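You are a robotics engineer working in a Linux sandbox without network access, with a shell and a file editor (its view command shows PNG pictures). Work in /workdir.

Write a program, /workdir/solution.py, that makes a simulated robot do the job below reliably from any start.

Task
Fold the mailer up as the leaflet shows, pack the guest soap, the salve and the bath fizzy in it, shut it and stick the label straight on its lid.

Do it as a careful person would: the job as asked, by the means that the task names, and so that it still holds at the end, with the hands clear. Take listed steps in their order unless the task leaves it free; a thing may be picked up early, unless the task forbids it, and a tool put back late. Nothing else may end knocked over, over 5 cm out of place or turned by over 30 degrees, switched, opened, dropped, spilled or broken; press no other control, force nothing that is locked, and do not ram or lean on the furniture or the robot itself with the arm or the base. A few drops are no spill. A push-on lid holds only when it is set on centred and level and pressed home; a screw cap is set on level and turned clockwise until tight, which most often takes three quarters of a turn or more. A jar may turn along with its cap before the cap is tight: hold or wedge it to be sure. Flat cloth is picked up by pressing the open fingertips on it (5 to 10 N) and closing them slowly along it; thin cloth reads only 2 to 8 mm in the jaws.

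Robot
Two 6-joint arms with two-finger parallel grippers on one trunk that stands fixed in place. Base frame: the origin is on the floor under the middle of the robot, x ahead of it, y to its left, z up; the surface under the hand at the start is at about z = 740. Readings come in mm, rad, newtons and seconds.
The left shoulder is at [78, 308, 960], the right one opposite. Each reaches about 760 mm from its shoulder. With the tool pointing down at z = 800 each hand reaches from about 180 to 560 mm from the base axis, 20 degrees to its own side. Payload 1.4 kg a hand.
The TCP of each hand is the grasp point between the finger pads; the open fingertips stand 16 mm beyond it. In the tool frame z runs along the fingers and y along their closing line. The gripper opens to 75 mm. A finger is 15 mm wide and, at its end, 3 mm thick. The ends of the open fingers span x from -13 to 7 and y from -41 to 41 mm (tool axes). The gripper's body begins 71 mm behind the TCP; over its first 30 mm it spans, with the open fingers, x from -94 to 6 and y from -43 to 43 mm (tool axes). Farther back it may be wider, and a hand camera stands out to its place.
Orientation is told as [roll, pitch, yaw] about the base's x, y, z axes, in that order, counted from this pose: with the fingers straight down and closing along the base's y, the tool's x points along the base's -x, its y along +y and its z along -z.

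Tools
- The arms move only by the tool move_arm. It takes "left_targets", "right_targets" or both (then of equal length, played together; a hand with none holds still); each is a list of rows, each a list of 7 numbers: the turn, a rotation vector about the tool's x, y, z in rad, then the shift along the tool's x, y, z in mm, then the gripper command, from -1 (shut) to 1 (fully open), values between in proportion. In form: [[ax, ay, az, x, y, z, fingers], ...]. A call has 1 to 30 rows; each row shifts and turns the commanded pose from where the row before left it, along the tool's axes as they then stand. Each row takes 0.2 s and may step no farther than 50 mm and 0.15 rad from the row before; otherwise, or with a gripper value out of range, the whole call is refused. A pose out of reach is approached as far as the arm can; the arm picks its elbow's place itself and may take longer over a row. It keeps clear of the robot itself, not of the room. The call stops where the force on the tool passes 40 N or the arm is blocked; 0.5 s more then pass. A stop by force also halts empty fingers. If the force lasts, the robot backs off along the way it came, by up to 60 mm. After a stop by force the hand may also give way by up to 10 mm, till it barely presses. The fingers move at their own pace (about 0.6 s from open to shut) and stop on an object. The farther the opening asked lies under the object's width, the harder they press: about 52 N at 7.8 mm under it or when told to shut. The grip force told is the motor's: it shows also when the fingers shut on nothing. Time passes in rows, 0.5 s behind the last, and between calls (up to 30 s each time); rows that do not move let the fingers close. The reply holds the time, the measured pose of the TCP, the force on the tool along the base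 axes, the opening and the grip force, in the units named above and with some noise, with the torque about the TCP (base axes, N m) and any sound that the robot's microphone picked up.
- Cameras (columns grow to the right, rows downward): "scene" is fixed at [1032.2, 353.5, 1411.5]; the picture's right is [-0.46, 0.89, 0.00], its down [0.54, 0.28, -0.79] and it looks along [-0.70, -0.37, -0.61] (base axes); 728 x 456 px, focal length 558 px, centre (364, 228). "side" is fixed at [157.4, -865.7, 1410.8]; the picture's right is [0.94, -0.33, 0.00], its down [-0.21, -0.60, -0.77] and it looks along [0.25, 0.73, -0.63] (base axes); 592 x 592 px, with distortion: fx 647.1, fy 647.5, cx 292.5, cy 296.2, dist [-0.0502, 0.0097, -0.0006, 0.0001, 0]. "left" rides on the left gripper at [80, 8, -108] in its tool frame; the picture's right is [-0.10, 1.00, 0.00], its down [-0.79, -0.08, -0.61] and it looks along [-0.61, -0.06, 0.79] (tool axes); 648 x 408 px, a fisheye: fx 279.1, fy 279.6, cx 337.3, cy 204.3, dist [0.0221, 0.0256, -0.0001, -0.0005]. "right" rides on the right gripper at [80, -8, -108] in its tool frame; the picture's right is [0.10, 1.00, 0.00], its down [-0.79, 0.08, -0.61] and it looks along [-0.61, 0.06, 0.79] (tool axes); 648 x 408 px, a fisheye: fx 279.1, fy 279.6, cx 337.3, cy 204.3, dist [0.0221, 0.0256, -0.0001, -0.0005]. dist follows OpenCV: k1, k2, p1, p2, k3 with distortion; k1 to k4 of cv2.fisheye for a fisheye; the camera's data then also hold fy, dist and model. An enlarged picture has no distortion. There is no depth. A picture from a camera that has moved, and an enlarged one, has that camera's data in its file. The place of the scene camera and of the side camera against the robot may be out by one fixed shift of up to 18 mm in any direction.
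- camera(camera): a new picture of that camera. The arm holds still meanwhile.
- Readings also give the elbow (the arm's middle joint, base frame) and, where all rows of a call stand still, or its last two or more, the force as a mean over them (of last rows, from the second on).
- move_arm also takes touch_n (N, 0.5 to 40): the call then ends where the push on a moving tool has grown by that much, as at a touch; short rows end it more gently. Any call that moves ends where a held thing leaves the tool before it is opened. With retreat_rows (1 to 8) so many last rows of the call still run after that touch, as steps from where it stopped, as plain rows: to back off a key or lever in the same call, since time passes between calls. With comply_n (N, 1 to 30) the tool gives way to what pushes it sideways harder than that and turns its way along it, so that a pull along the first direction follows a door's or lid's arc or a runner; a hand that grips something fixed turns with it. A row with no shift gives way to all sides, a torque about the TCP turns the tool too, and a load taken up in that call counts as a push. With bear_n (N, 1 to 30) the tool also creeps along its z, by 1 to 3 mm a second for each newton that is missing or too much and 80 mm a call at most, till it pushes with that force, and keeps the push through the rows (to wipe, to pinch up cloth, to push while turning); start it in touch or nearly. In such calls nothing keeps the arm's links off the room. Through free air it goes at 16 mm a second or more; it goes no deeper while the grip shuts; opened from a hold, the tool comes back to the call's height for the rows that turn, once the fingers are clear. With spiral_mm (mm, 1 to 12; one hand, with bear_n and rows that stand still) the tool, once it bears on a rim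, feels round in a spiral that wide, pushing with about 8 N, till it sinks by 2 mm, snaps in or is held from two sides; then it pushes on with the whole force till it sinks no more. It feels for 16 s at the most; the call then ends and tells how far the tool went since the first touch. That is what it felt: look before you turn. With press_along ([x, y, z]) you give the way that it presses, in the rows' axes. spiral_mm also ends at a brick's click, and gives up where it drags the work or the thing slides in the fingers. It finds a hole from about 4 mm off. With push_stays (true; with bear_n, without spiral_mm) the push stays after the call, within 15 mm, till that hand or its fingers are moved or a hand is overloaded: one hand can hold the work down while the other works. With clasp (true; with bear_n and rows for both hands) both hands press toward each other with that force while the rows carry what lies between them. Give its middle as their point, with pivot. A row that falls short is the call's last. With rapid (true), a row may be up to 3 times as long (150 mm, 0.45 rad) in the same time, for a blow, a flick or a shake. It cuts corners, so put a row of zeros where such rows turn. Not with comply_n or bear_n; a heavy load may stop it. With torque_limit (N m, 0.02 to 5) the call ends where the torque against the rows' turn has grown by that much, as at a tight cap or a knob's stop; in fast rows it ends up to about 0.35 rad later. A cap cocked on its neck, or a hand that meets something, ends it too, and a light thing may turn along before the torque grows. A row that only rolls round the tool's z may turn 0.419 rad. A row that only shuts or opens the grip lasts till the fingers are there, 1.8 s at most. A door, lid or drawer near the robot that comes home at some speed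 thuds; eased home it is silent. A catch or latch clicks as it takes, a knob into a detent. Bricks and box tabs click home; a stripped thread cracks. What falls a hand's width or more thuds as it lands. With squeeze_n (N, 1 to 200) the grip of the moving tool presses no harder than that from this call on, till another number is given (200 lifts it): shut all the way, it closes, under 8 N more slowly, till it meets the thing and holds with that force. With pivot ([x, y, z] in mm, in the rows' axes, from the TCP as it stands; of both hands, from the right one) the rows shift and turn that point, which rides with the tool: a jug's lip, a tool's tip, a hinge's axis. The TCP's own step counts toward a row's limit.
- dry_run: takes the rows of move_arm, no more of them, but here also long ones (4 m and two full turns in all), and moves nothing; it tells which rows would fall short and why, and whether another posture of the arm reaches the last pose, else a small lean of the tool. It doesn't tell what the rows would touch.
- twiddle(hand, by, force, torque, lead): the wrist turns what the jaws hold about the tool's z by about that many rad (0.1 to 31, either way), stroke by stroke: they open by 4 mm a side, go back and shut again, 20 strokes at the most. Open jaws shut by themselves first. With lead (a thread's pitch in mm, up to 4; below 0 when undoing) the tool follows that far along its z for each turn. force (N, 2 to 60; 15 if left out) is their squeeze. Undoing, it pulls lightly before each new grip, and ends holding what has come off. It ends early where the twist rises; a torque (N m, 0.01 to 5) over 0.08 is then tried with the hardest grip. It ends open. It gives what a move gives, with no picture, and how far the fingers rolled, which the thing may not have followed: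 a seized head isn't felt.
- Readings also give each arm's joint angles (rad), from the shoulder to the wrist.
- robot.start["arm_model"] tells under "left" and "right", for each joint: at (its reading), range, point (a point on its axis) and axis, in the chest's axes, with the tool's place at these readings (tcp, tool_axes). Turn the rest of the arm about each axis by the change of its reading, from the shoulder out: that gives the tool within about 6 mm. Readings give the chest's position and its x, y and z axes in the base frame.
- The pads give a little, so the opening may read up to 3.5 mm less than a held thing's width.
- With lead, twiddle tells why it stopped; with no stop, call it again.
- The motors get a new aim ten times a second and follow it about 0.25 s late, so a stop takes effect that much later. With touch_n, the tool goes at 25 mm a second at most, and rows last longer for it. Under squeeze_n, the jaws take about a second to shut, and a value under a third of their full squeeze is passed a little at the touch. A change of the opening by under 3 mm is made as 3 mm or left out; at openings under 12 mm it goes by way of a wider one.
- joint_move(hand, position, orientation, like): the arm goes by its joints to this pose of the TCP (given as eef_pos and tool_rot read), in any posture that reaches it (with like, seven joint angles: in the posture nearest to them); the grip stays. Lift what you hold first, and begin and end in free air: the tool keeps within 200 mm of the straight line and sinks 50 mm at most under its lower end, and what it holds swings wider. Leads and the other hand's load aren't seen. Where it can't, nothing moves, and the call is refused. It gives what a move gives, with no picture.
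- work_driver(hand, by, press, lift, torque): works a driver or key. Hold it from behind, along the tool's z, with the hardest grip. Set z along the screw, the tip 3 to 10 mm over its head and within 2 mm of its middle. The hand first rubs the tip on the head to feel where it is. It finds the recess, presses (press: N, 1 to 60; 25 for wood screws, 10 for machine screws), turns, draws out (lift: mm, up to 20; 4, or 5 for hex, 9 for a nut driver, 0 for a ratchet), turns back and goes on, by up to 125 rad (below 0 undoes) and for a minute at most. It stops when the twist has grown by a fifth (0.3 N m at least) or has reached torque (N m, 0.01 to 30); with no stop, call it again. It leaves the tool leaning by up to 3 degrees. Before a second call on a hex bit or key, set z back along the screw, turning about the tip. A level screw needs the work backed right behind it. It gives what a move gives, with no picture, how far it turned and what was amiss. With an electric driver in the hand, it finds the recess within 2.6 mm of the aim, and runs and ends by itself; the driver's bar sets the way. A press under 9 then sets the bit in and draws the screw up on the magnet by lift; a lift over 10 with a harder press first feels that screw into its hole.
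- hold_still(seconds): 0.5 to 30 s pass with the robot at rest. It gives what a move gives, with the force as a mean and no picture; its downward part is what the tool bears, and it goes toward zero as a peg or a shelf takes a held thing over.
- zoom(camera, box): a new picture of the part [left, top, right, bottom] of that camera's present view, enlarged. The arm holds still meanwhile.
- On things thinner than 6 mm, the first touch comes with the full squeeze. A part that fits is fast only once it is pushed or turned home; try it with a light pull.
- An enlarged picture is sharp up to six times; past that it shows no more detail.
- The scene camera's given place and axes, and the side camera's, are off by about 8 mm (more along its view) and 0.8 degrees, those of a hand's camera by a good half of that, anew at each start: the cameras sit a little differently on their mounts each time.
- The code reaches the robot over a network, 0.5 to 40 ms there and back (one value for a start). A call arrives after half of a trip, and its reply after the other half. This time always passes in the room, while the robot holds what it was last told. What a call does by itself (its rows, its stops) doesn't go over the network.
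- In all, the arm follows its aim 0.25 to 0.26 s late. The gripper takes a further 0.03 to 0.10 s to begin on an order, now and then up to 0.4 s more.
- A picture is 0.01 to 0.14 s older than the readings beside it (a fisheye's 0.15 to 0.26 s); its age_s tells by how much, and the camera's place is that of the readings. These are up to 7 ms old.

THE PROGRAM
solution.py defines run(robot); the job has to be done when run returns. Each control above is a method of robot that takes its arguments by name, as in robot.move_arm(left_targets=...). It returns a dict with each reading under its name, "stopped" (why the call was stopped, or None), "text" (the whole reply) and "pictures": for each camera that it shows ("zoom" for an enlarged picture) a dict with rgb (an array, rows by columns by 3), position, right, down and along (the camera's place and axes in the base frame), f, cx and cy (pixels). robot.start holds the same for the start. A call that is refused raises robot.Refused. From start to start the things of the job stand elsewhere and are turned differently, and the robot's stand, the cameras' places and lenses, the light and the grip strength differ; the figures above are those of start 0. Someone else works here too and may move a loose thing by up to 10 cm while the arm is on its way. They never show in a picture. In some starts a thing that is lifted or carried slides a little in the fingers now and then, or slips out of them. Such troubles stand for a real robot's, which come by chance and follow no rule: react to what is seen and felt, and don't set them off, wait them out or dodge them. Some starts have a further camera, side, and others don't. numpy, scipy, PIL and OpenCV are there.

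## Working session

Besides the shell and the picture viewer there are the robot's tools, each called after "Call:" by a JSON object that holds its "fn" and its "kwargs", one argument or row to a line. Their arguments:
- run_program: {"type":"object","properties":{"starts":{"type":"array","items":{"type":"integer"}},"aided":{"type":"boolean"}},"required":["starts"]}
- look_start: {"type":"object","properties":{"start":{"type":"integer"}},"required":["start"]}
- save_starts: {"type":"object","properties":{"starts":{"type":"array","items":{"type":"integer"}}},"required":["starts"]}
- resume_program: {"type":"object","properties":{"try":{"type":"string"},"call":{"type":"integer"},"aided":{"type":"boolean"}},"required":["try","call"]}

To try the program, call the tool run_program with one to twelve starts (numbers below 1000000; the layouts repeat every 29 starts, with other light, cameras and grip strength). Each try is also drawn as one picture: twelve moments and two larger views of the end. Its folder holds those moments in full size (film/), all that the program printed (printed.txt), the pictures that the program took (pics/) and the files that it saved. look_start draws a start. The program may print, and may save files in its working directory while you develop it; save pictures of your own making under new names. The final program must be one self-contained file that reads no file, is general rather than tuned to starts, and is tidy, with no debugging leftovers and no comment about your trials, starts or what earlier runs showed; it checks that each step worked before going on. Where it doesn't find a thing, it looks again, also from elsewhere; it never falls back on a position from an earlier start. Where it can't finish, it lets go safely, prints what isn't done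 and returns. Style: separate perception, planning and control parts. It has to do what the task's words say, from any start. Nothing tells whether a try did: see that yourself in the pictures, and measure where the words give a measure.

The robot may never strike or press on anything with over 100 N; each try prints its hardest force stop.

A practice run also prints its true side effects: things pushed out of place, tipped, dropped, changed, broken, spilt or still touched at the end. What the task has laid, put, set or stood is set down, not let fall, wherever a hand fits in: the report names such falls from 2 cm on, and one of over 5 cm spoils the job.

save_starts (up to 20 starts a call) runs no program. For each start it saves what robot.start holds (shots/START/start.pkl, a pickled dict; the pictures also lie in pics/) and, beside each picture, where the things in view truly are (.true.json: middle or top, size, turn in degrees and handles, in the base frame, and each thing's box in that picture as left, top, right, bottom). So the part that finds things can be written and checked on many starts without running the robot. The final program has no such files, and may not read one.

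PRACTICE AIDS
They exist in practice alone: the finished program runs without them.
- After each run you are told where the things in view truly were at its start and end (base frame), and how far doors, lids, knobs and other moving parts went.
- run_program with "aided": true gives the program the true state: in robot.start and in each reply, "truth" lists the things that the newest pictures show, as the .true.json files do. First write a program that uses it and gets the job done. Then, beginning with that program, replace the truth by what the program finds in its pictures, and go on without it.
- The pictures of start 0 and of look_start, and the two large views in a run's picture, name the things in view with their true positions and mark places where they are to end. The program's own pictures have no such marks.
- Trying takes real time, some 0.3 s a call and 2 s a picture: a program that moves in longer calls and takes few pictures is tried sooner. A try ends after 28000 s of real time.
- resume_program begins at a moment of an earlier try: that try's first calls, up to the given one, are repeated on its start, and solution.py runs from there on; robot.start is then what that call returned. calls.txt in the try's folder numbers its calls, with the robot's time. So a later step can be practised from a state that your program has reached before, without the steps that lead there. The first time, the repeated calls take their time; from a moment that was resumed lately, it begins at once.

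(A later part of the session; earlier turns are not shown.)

```bash
cd /workdir && cat > tmp/e.py <<'E'
from rep import *
rep('src/45_folds.py','((-45, 0), (30, 16), (-5, 0)))','((-45, 0), (30, 20), (-5, -4)))',
 '[fork(230, 60, 28), fork(230, 12, 28)','[fork(230, 75, 28), fork(230, 12, 28)',
 '''    return [holding_flap(*hold, opening).but((-opening / 3, 0, 0)) for opening in (51, 51, 34, 17, 0, 0)]
''','''    return [holding_flap(*hold, opening).but((-opening / 4, 0, 0)) for opening in (51, 51, 34, 17, 0, 0)]
''',
 '''    return [holding_flap(hold[0], 0, hold[2], 50).but(back=back) for back in (0, 45)]
''','''    return [holding_flap(hold[0], 0, hold[2], 50).but(back=back) for back in (0, 45)]
''')
rep('src/46_goods.py','def setting_down(x, pitch):','def setting_down(x, pitch, lid=0.0):',
 '''    foot = np.array([x, 8, CARD + 4])
    return Waypoint((0, 0, 0), 0).but(pose=turn_about(foot, RIGHTWARD, 10) @ holding_good(foot, 0, pitch))''',
 '''    tilt = np.interp(lid, (0, 12), (12, 19))
    foot = np.array([x, 8, CARD + GOOD_WIDTH / 2 * sind(tilt)])
    return Waypoint((0, 0, 0), 0).but(pose=turn_about(foot, RIGHTWARD, tilt) @ holding_good(foot, 0, pitch))''')
rep('src/55_worker.py','self.angles = {}','self.angles = dict.fromkeys(CREASES, 0.0)',
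 '''        """Both hands open and rise, as far as they can."""
        for hand in HANDS:
            with contextlib.suppress(Failure, self.rig.robot.Refused):
                self.let_go(hand, 60)
''','''        """Both hands let go of what they hold and draw back, as far as they can."""
        for hand in sorted(HANDS, key=lambda hand: -self.rig.tip(hand)[2, 3]):
            gap = self.rig.gap(hand)
            with contextlib.suppress(Failure):
                self.let_go(hand, min(gap + 24, 62) if gap > 1 else 0, 50, 25)
        for hand in HANDS:
            with contextlib.suppress(Failure):
                self.rest(hand)

    def work_through(self, steps, creases, tries=3):
        """Take these steps; after a mishap these creases are measured, and the steps are begun anew."""
        for tried in range(tries):
            try:
                if tried:
                    self.angles |= {"pitch": 0, "roll": 0}
                    self.observe(None, *creases)
                for step in steps:
                    step(self)
                return
            except Failure:
                self.stand_clear()
                if tried == tries - 1:
                    raise
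''')
J='src/60_job.py'
rep(J,'''        self.label = None
''','''        self.label = None
        self.flap_angle = 91
''','self.pinned("left", [(10, -20)], stroke','self.pinned("left", [(10, y) for y in (-20, -5, 10)], stroke',
 'self.angles.get("lid", 0)','self.angles["lid"]')
cut(J,'    def start_back_wall','    def catch_wall','''    def start_back_wall(self):
        """Bend the back wall up and pull the mailer to where there is more room; returns the hold on the flap."""
        goal, wall = self.better_place("walls", "ears"), self.angles["back"]
        hold, bent, slack, _ = plan_heave(self.room, "right", self.box, self.box if goal is None else goal, wall)
        if wall < 15:
            self.take_flap(hold)
        else:
            self.do("right", retake_flap(hold, self.angles["right flap"]))
            require(self.holds("right"), "the lid's flap was missed")
        if wall < 40:
            self.heave(hold, bent, slack)
            hold = slack
        self.carry("right", goal, 0)
        return hold

''')
cut(J,'    def catch_wall','    def take_front_wall','''    def catch_wall(self, slack, leant):
        """Leant back by its lid, the mailer lifts its front wall into the left hand."""
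        catch = catch_front_wall()
        self.approach("left", catch[0])
        self.go("right", [holding_flap(*leant).but((0, 0, 10))])
        self.angles |= {"pitch": 13, "roll": -2, "back": leant[0] + 13, "right flap": leant[1]}
        self.observe("left", "pitch", "roll", "back")
        self.angles |= {"pitch": 6, "roll": 0, "front": 30, "back": slack[0], "right flap": 28}
        self.go("left", catch[:3])
        self.go_both({"left": catch[3:] + [anchor_front_wall(62)], "right": [holding_flap(*slack).but((0, 6, 0))]})
        require(self.holds("left", 5, 4), "the front wall was missed")
        self.angles["front"] = 54

    def set_back_wall(self):
        """The right hand bends the back wall past square, and then the flap flat again."""
        self.go("right", 2 * [self.last["right"].but(opening=36)]
                + regrip_flap(plan_second_heave(self.room, "right", self.box)[0])[:1])
        for attempt in attempts("the lid's flap doesn't come flat again", 4):
            self.observe(None, "pitch", "roll", "back", "right flap")
            if attempt and self.angles["right flap"] < 8 + 3 * attempt:
                break
            start, bent, slack = plan_second_heave(self.room, "right", self.box)
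            regrip = regrip_flap(start)
            self.go("right", [regrip[0].but(back=45 * (attempt > 0)), *regrip])
            require(self.holds("right"), "the lid's flap was missed")
            self.go("right", swing_lid(start, bent))
            self.rig.wait(SETTING_TIME)
            self.go("right", swing_lid(bent, slack, effort=0), 80)
            self.rig.wait(5 * SETTING_TIME)
            self.go("right", leave_flap(slack), 80)
            self.angles |= {"back": 58, "right flap": 6}

    def set_front_wall(self):
        self.go("left", [anchor_front_wall(104)])
        self.rig.wait(SETTING_TIME)
        self.go("left", [anchor_front_wall(62)])
        self.leave_front_wall()
        self.angles |= {"pitch": 0, "roll": 0, "front": 56}

    def raise_walls(self):
        hold = self.start_back_wall()
        _, bent, slack, leant = plan_heave(self.room, "right", self.box, self.box, hold[0], hold[2:])
        if slack[0] > hold[0] + 3:
            self.heave(hold, bent, slack)
            hold = slack
        self.catch_wall((hold[0], *slack[1:]), (hold[0] - 25, *leant[1:]))
        as_caught = self.box
        self.set_back_wall()
        self.rebase(as_caught)
        self.set_front_wall()
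        self.observe("left", "front", "back")
        require(min(self.angles["front"], self.angles["back"]) > 42, "the front and back walls don't stay up")

''')
rep(J,'''        self.fold_ears("right", OVERFOLD)
''','''        if self.angles["right outer"] < 20:
            self.fold_ears("right", OVERFOLD)
''',
'''        self.line_up(hand, step, "back")
        require(self.angles["back"] > 72 and self.rig.gap(OTHER[hand]) > 1, "the front and back walls aren't held up")
        self.angles["back"] = 87
''','''        self.line_up(hand, step, "front", "back")
        require(min(self.angles["front"], self.angles["back"]) > 76 and self.rig.gap(OTHER[hand]) > 1,
                "the front and back walls aren't held up")
        self.angles |= {"front": 88, "back": 87}
''',
'''        self.raise_side(hand)
        self.rig.clicked = False
        self.roll_side(hand, roll_wing())
''','''        if self.angles[f"{hand} outer"] < 38:
            self.raise_side(hand)
        self.rig.clicked = False
        self.roll_side(hand, roll_wing() if self.angles[f"{hand} inner"] < 40 else roll_wing_again())
''',
'''        self.let_go("right")
        self.hold_side("right")
        self.let_go("left")

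    def fold_left_side(self):
''','''        self.let_go("right")

    def fold_left_side(self):
        self.hold_side("right")
        self.let_go("left")
''')
cut(J,'    def set_down','    def fold_flap(','''    def set_down(self, name, x, pitch):
        """Carry the held good to its berth and leave it there, unless it slips away before."""
        low = setting_down(x, pitch, self.angles["lid"])
        self.travel({"left": self.path("left", [low.but((0, 0, 80))])[0][0]}, speed=120)
        self.observe("left")
        if self.has_load():
            self.go("left", [low.but((0, 0, up)) for up in (70, 0)])
            if self.has_load():
                del self.goods[name], self.room.blocks[name]
            self.go("left", [low.but((0, 0, up), opening=58) for up in (0, 0, 0, 85)], 70)

    def put_back(self, tip):
        """A good that is still in the hand is set down again where it was taken."""
        if self.has_load():
            self.travel({"left": pose((0, 0, 85)) @ tip}, speed=120)
            with contextlib.suppress(Blocked):
                self.rig.move({"left": [(pose((0, 0, 4)) @ tip, 0.0)]}, 40)
            self.let_go("left", 70)

    def pack_good(self, name, x, pitches):
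        for _ in attempts(f"the {name} isn't packed", 4):
            tip, pitch = plan_pick(self.room, "left", name, self.goods,
                                   reachable_pitches(self.room, "left", self.box, x, pitches), self.obstacles("left"))
            tip = self.pick(name, tip)
            with self.room.loaded("left", [(0, 0, -4, 1.3 * GOODS[name][0])]):
                try:
                    if self.has_load(5):
                        self.set_down(name, x, pitch)
                finally:
                    self.put_back(tip)
            if name not in self.goods:
                break
            self.locate_goods(list(self.goods))

    def pack(self):
        self.move_box("packing", "lid")
        for name, (x, pitches) in zip(GOODS, BERTHS):
            if name in self.goods:
                self.pack_good(name, x, pitches)
        self.rest("left")

''')
cut(J,'    def pick(','    def set_down','''    def pick(self, name, tip):
        """Lift a good by this hold, if it still lies there; returns the hold as it was taken."""
        rig, expected = self.rig, self.goods[name]
        hold = inverse(expected) @ tip
        self.travel({"left": pose((0, 0, 55)) @ tip}, 70)
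        view = self.look("left")
        seen = fit_thing([view], name, expected)
        if seen is not None and separation(seen, expected)[0] < 20:
            error = (0, 0, self.feel_floor(seen @ hold, expected[2, 3]))
            rig.models["left"].correct(rig.read("left"), error)
            view.pose = pose(error) @ view.pose
            surer = fit_thing([view], name, seen)
            tip = (seen if surer is None else surer) @ hold
            rig.move({"left": [(tip, 70)] * 3}, 60)
            rig.move({"left": [(tip, 0.0)]}, squeeze_n=10)
            rig.move({"left": [(pose((0, 0, up)) @ tip, 0.0) for up in (0, 0, 85)]}, 80)
        return tip

    def has_load(self, tolerance=30):
        """Whether the left hand is shut on a good; one that it holds askew passes only a wide tolerance."""
        return self.rig.opening["left"] == 0 and self.holds("left", GOOD_WIDTH, tolerance)

''')
rep(J,'self.pinch_flap(hand, 91)','self.pinch_flap(hand)','def pinch_flap(self, hand, angle):','def pinch_flap(self, hand):',
 'square_flap(angle)))','square_flap(self.flap_angle)))','self.angles[f"{hand} flap"] = angle','self.angles[f"{hand} flap"] = self.flap_angle')
cut(J,'    def start_lid','    def press_lid_home','''    def roll_tuck_in(self):
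        """The left hand steadies the lid by its flap, while the right one rolls the tuck round."""
        if not self.holds("left"):
            self.pinch_flap("right")
            self.release_flap("right")
            self.pinch_flap("left")
        roll = with_lid(self.angles["lid"], roll_tuck())
        self.do("right", roll)
        self.angles["tuck"] = 75
        if self.held_off("right", -DOWN) > 8:
            self.go("right", roll[::-1])
            self.flap_angle -= 3
            raise Failure("a flap is in the tuck's way")
        self.release_flap("left")

    def shut_lid(self):
        swing = lower_lid()
        self.go("right", swing[:3])
        self.angles |= {"lid": 42, "tuck": 142}
        self.observe(None, "lid", "pitch")
        if self.angles["pitch"] < -6 or self.angles["lid"] < 30:
            self.go("right", swing[2::-1])
            self.angles |= {"lid": 0, "tuck": 75}
            self.flap_angle += 3
            raise Failure("the flaps don't go into the box")
        self.go("right", swing[3:])
        self.rig.wait(3)
        self.withdraw("right", (0, 0, 10), (0, 0, 110))
        self.angles |= {"pitch": 0, "lid": 90, "tuck": 115}

''')
cut(J,'STEPS = {',None,'''SIDE_CREASES = {hand: [f"{hand} outer", f"{hand} top", f"{hand} inner"] for hand in HANDS}
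PARTS = {   # the steps of each part of the job, and the creases that a mishap in it can leave at any angle
    "bring the mailer within reach": ([Job.place_blank], []),
    "raise its front and back walls": ([Job.raise_walls], ["front", "back", "right flap"]),
    "fold its ears and right side": ([Job.fold_right_ears, Job.fold_left_ears, Job.fold_right_side],
                                     ["front", "back", *SIDE_CREASES["right"]]),
    "fold its left side": ([Job.fold_left_side], SIDE_CREASES["left"]),
    "pack the goods": ([Job.pack], ["lid"]),
    "fold the lid's flaps": ([Job.fold_flaps, Job.fold_tuck], ["lid", "left flap", "right flap"]),
    "shut the lid": ([Job.roll_tuck_in, Job.shut_lid], ["lid", "tuck"]),
    "press the lid home": ([Job.press_lid_home], ["lid"]),
    "stick the label on": ([Job.stick_label], []),
    "get the label straight": ([Job.check_label], []),
}


def run(robot):
    job, undone = Job(robot), list(PARTS)
    try:
        job.work_through([Job.survey, Job.explore], [], 1)
        for part, (steps, creases) in PARTS.items():
            job.work_through(steps, creases)
            undone.remove(part)
        print("Done.")
    except Failure as trouble:
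        print(f"Stopped because {trouble}. Not done: {', '.join(undone)}.")
''')
rep('src/50_control.py','''        stopped = self.note(self.robot.move_arm(**targets, **options))
''','''        try:
            stopped = self.note(self.robot.move_arm(**targets, **options))
        except self.robot.Refused as refusal:
            raise Blocked(f"a move was refused ({refusal})") from None
''')
E
PYTHONPATH=. python tmp/e.py && python build.py && grep -n "def carry" -A 10 src/55_worker.py
```

```text
182:    def carry(self, hand, goal, lift=5):
183-        """The hand that holds the mailer takes it to this place, if one is given."""
184-        if goal is not None:
185-            held = self.last[hand]
186-            lifted = held.but((0, 0, lift), force=np.zeros(3))
187-            self.go(hand, [lifted])
188-            self.box = goal
189-            self.go(hand, [lifted, held])
190-
191-
```

```bash
cd /workdir && cat > tmp/e.py <<'E'
from rep import *
rep('src/45_folds.py','-opening / 4','-opening / 3')
J='src/60_job.py'
rep(J,'''            self.travel({"left": pose((0, 0, 85)) @ tip}, speed=120)
''','''            here = self.here("left")
            self.go("left", [here.but((0, 0, max(0, 90 - here.pose[2, 3])))])
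            self.travel({"left": pose((0, 0, 85)) @ tip}, speed=120)
''','''        self.go("right", swing[3:])
        self.rig.wait(3)
''','''        with contextlib.suppress(Blocked):
            self.go("right", swing[3:])
            self.rig.wait(3)
''')
cut('exp/dev.py','def steps(','def close(','''class Until(Exception): pass
def steps(job,until=None):
    skip=[job.next]
    def wrap(s):
        def f(job):
            n=s.__name__
            if skip and n!=skip[0]: return
            if skip: skip.pop()
            else: seen=job.__dict__.setdefault('seen',[]); seen.append(n); checkpoint(job,n) if seen.count(n)==1 else say('-----',n,'again')
            if n==until: raise Until
            job.now=n
            try: s(job)
            except Failure as e: say('MISHAP',n,str(e)[:150]); status(job,'at'); peek(job,'fail',cams=list(job.rig.lenses)); raise
            finally: job.now=None
            if n=='survey' and tbox(job) is not None: b=tbox(job); job.gauge=job.box@inverse(on_table(b[0],b[1],b[3]))
        return f
    try:
        for part,(S,C,*k) in ({'survey':([Job.survey,Job.explore],[],1)}|PARTS).items():
            job.part=part; job.work_through([*map(wrap,S)],C,*k)
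        checkpoint(job,'end'); say('FINISHED')
    except Until: say('FINISHED')
    except Failure as e: say('FAILED',part,e)
    except Exception: say('FAILED',part,traceback.format_exc())
''')
rep('exp/dev.py','s.n>1300','s.n>1700')
rep('sum.sh','grep -a "FAILED"','grep -a "FAILED\\|MISHAP"')
open('exp/fault.py','w').write('''
_gb=Worker.go_both
def run(robot):
    rng=np.random.default_rng(int(abs(robot.start['left_eef_pos'][0]*10+robot.start['pictures']['scene']['rgb'][::7,::7].sum())))
    P=list(PARTS); K={P[1]:rng.integers(4,26),P[2]:rng.integers(1,34),P[3]:rng.integers(1,17),P[4]:rng.integers(1,7),P[5]:rng.integers(1,14),P[6]:rng.integers(1,4)}
    def go_both(job,*a,**k):
        _gb(job,*a,**k)
        if job.part in K and job.now:
            K[job.part]-=1
            if K[job.part]==0: raise Failure('INJECTED in '+where())
    Worker.go_both=go_both
    steps(begin(robot))
''')
E
PYTHONPATH=. python tmp/e.py && python build.py exp/fault.py
```

```text
(no output)
```

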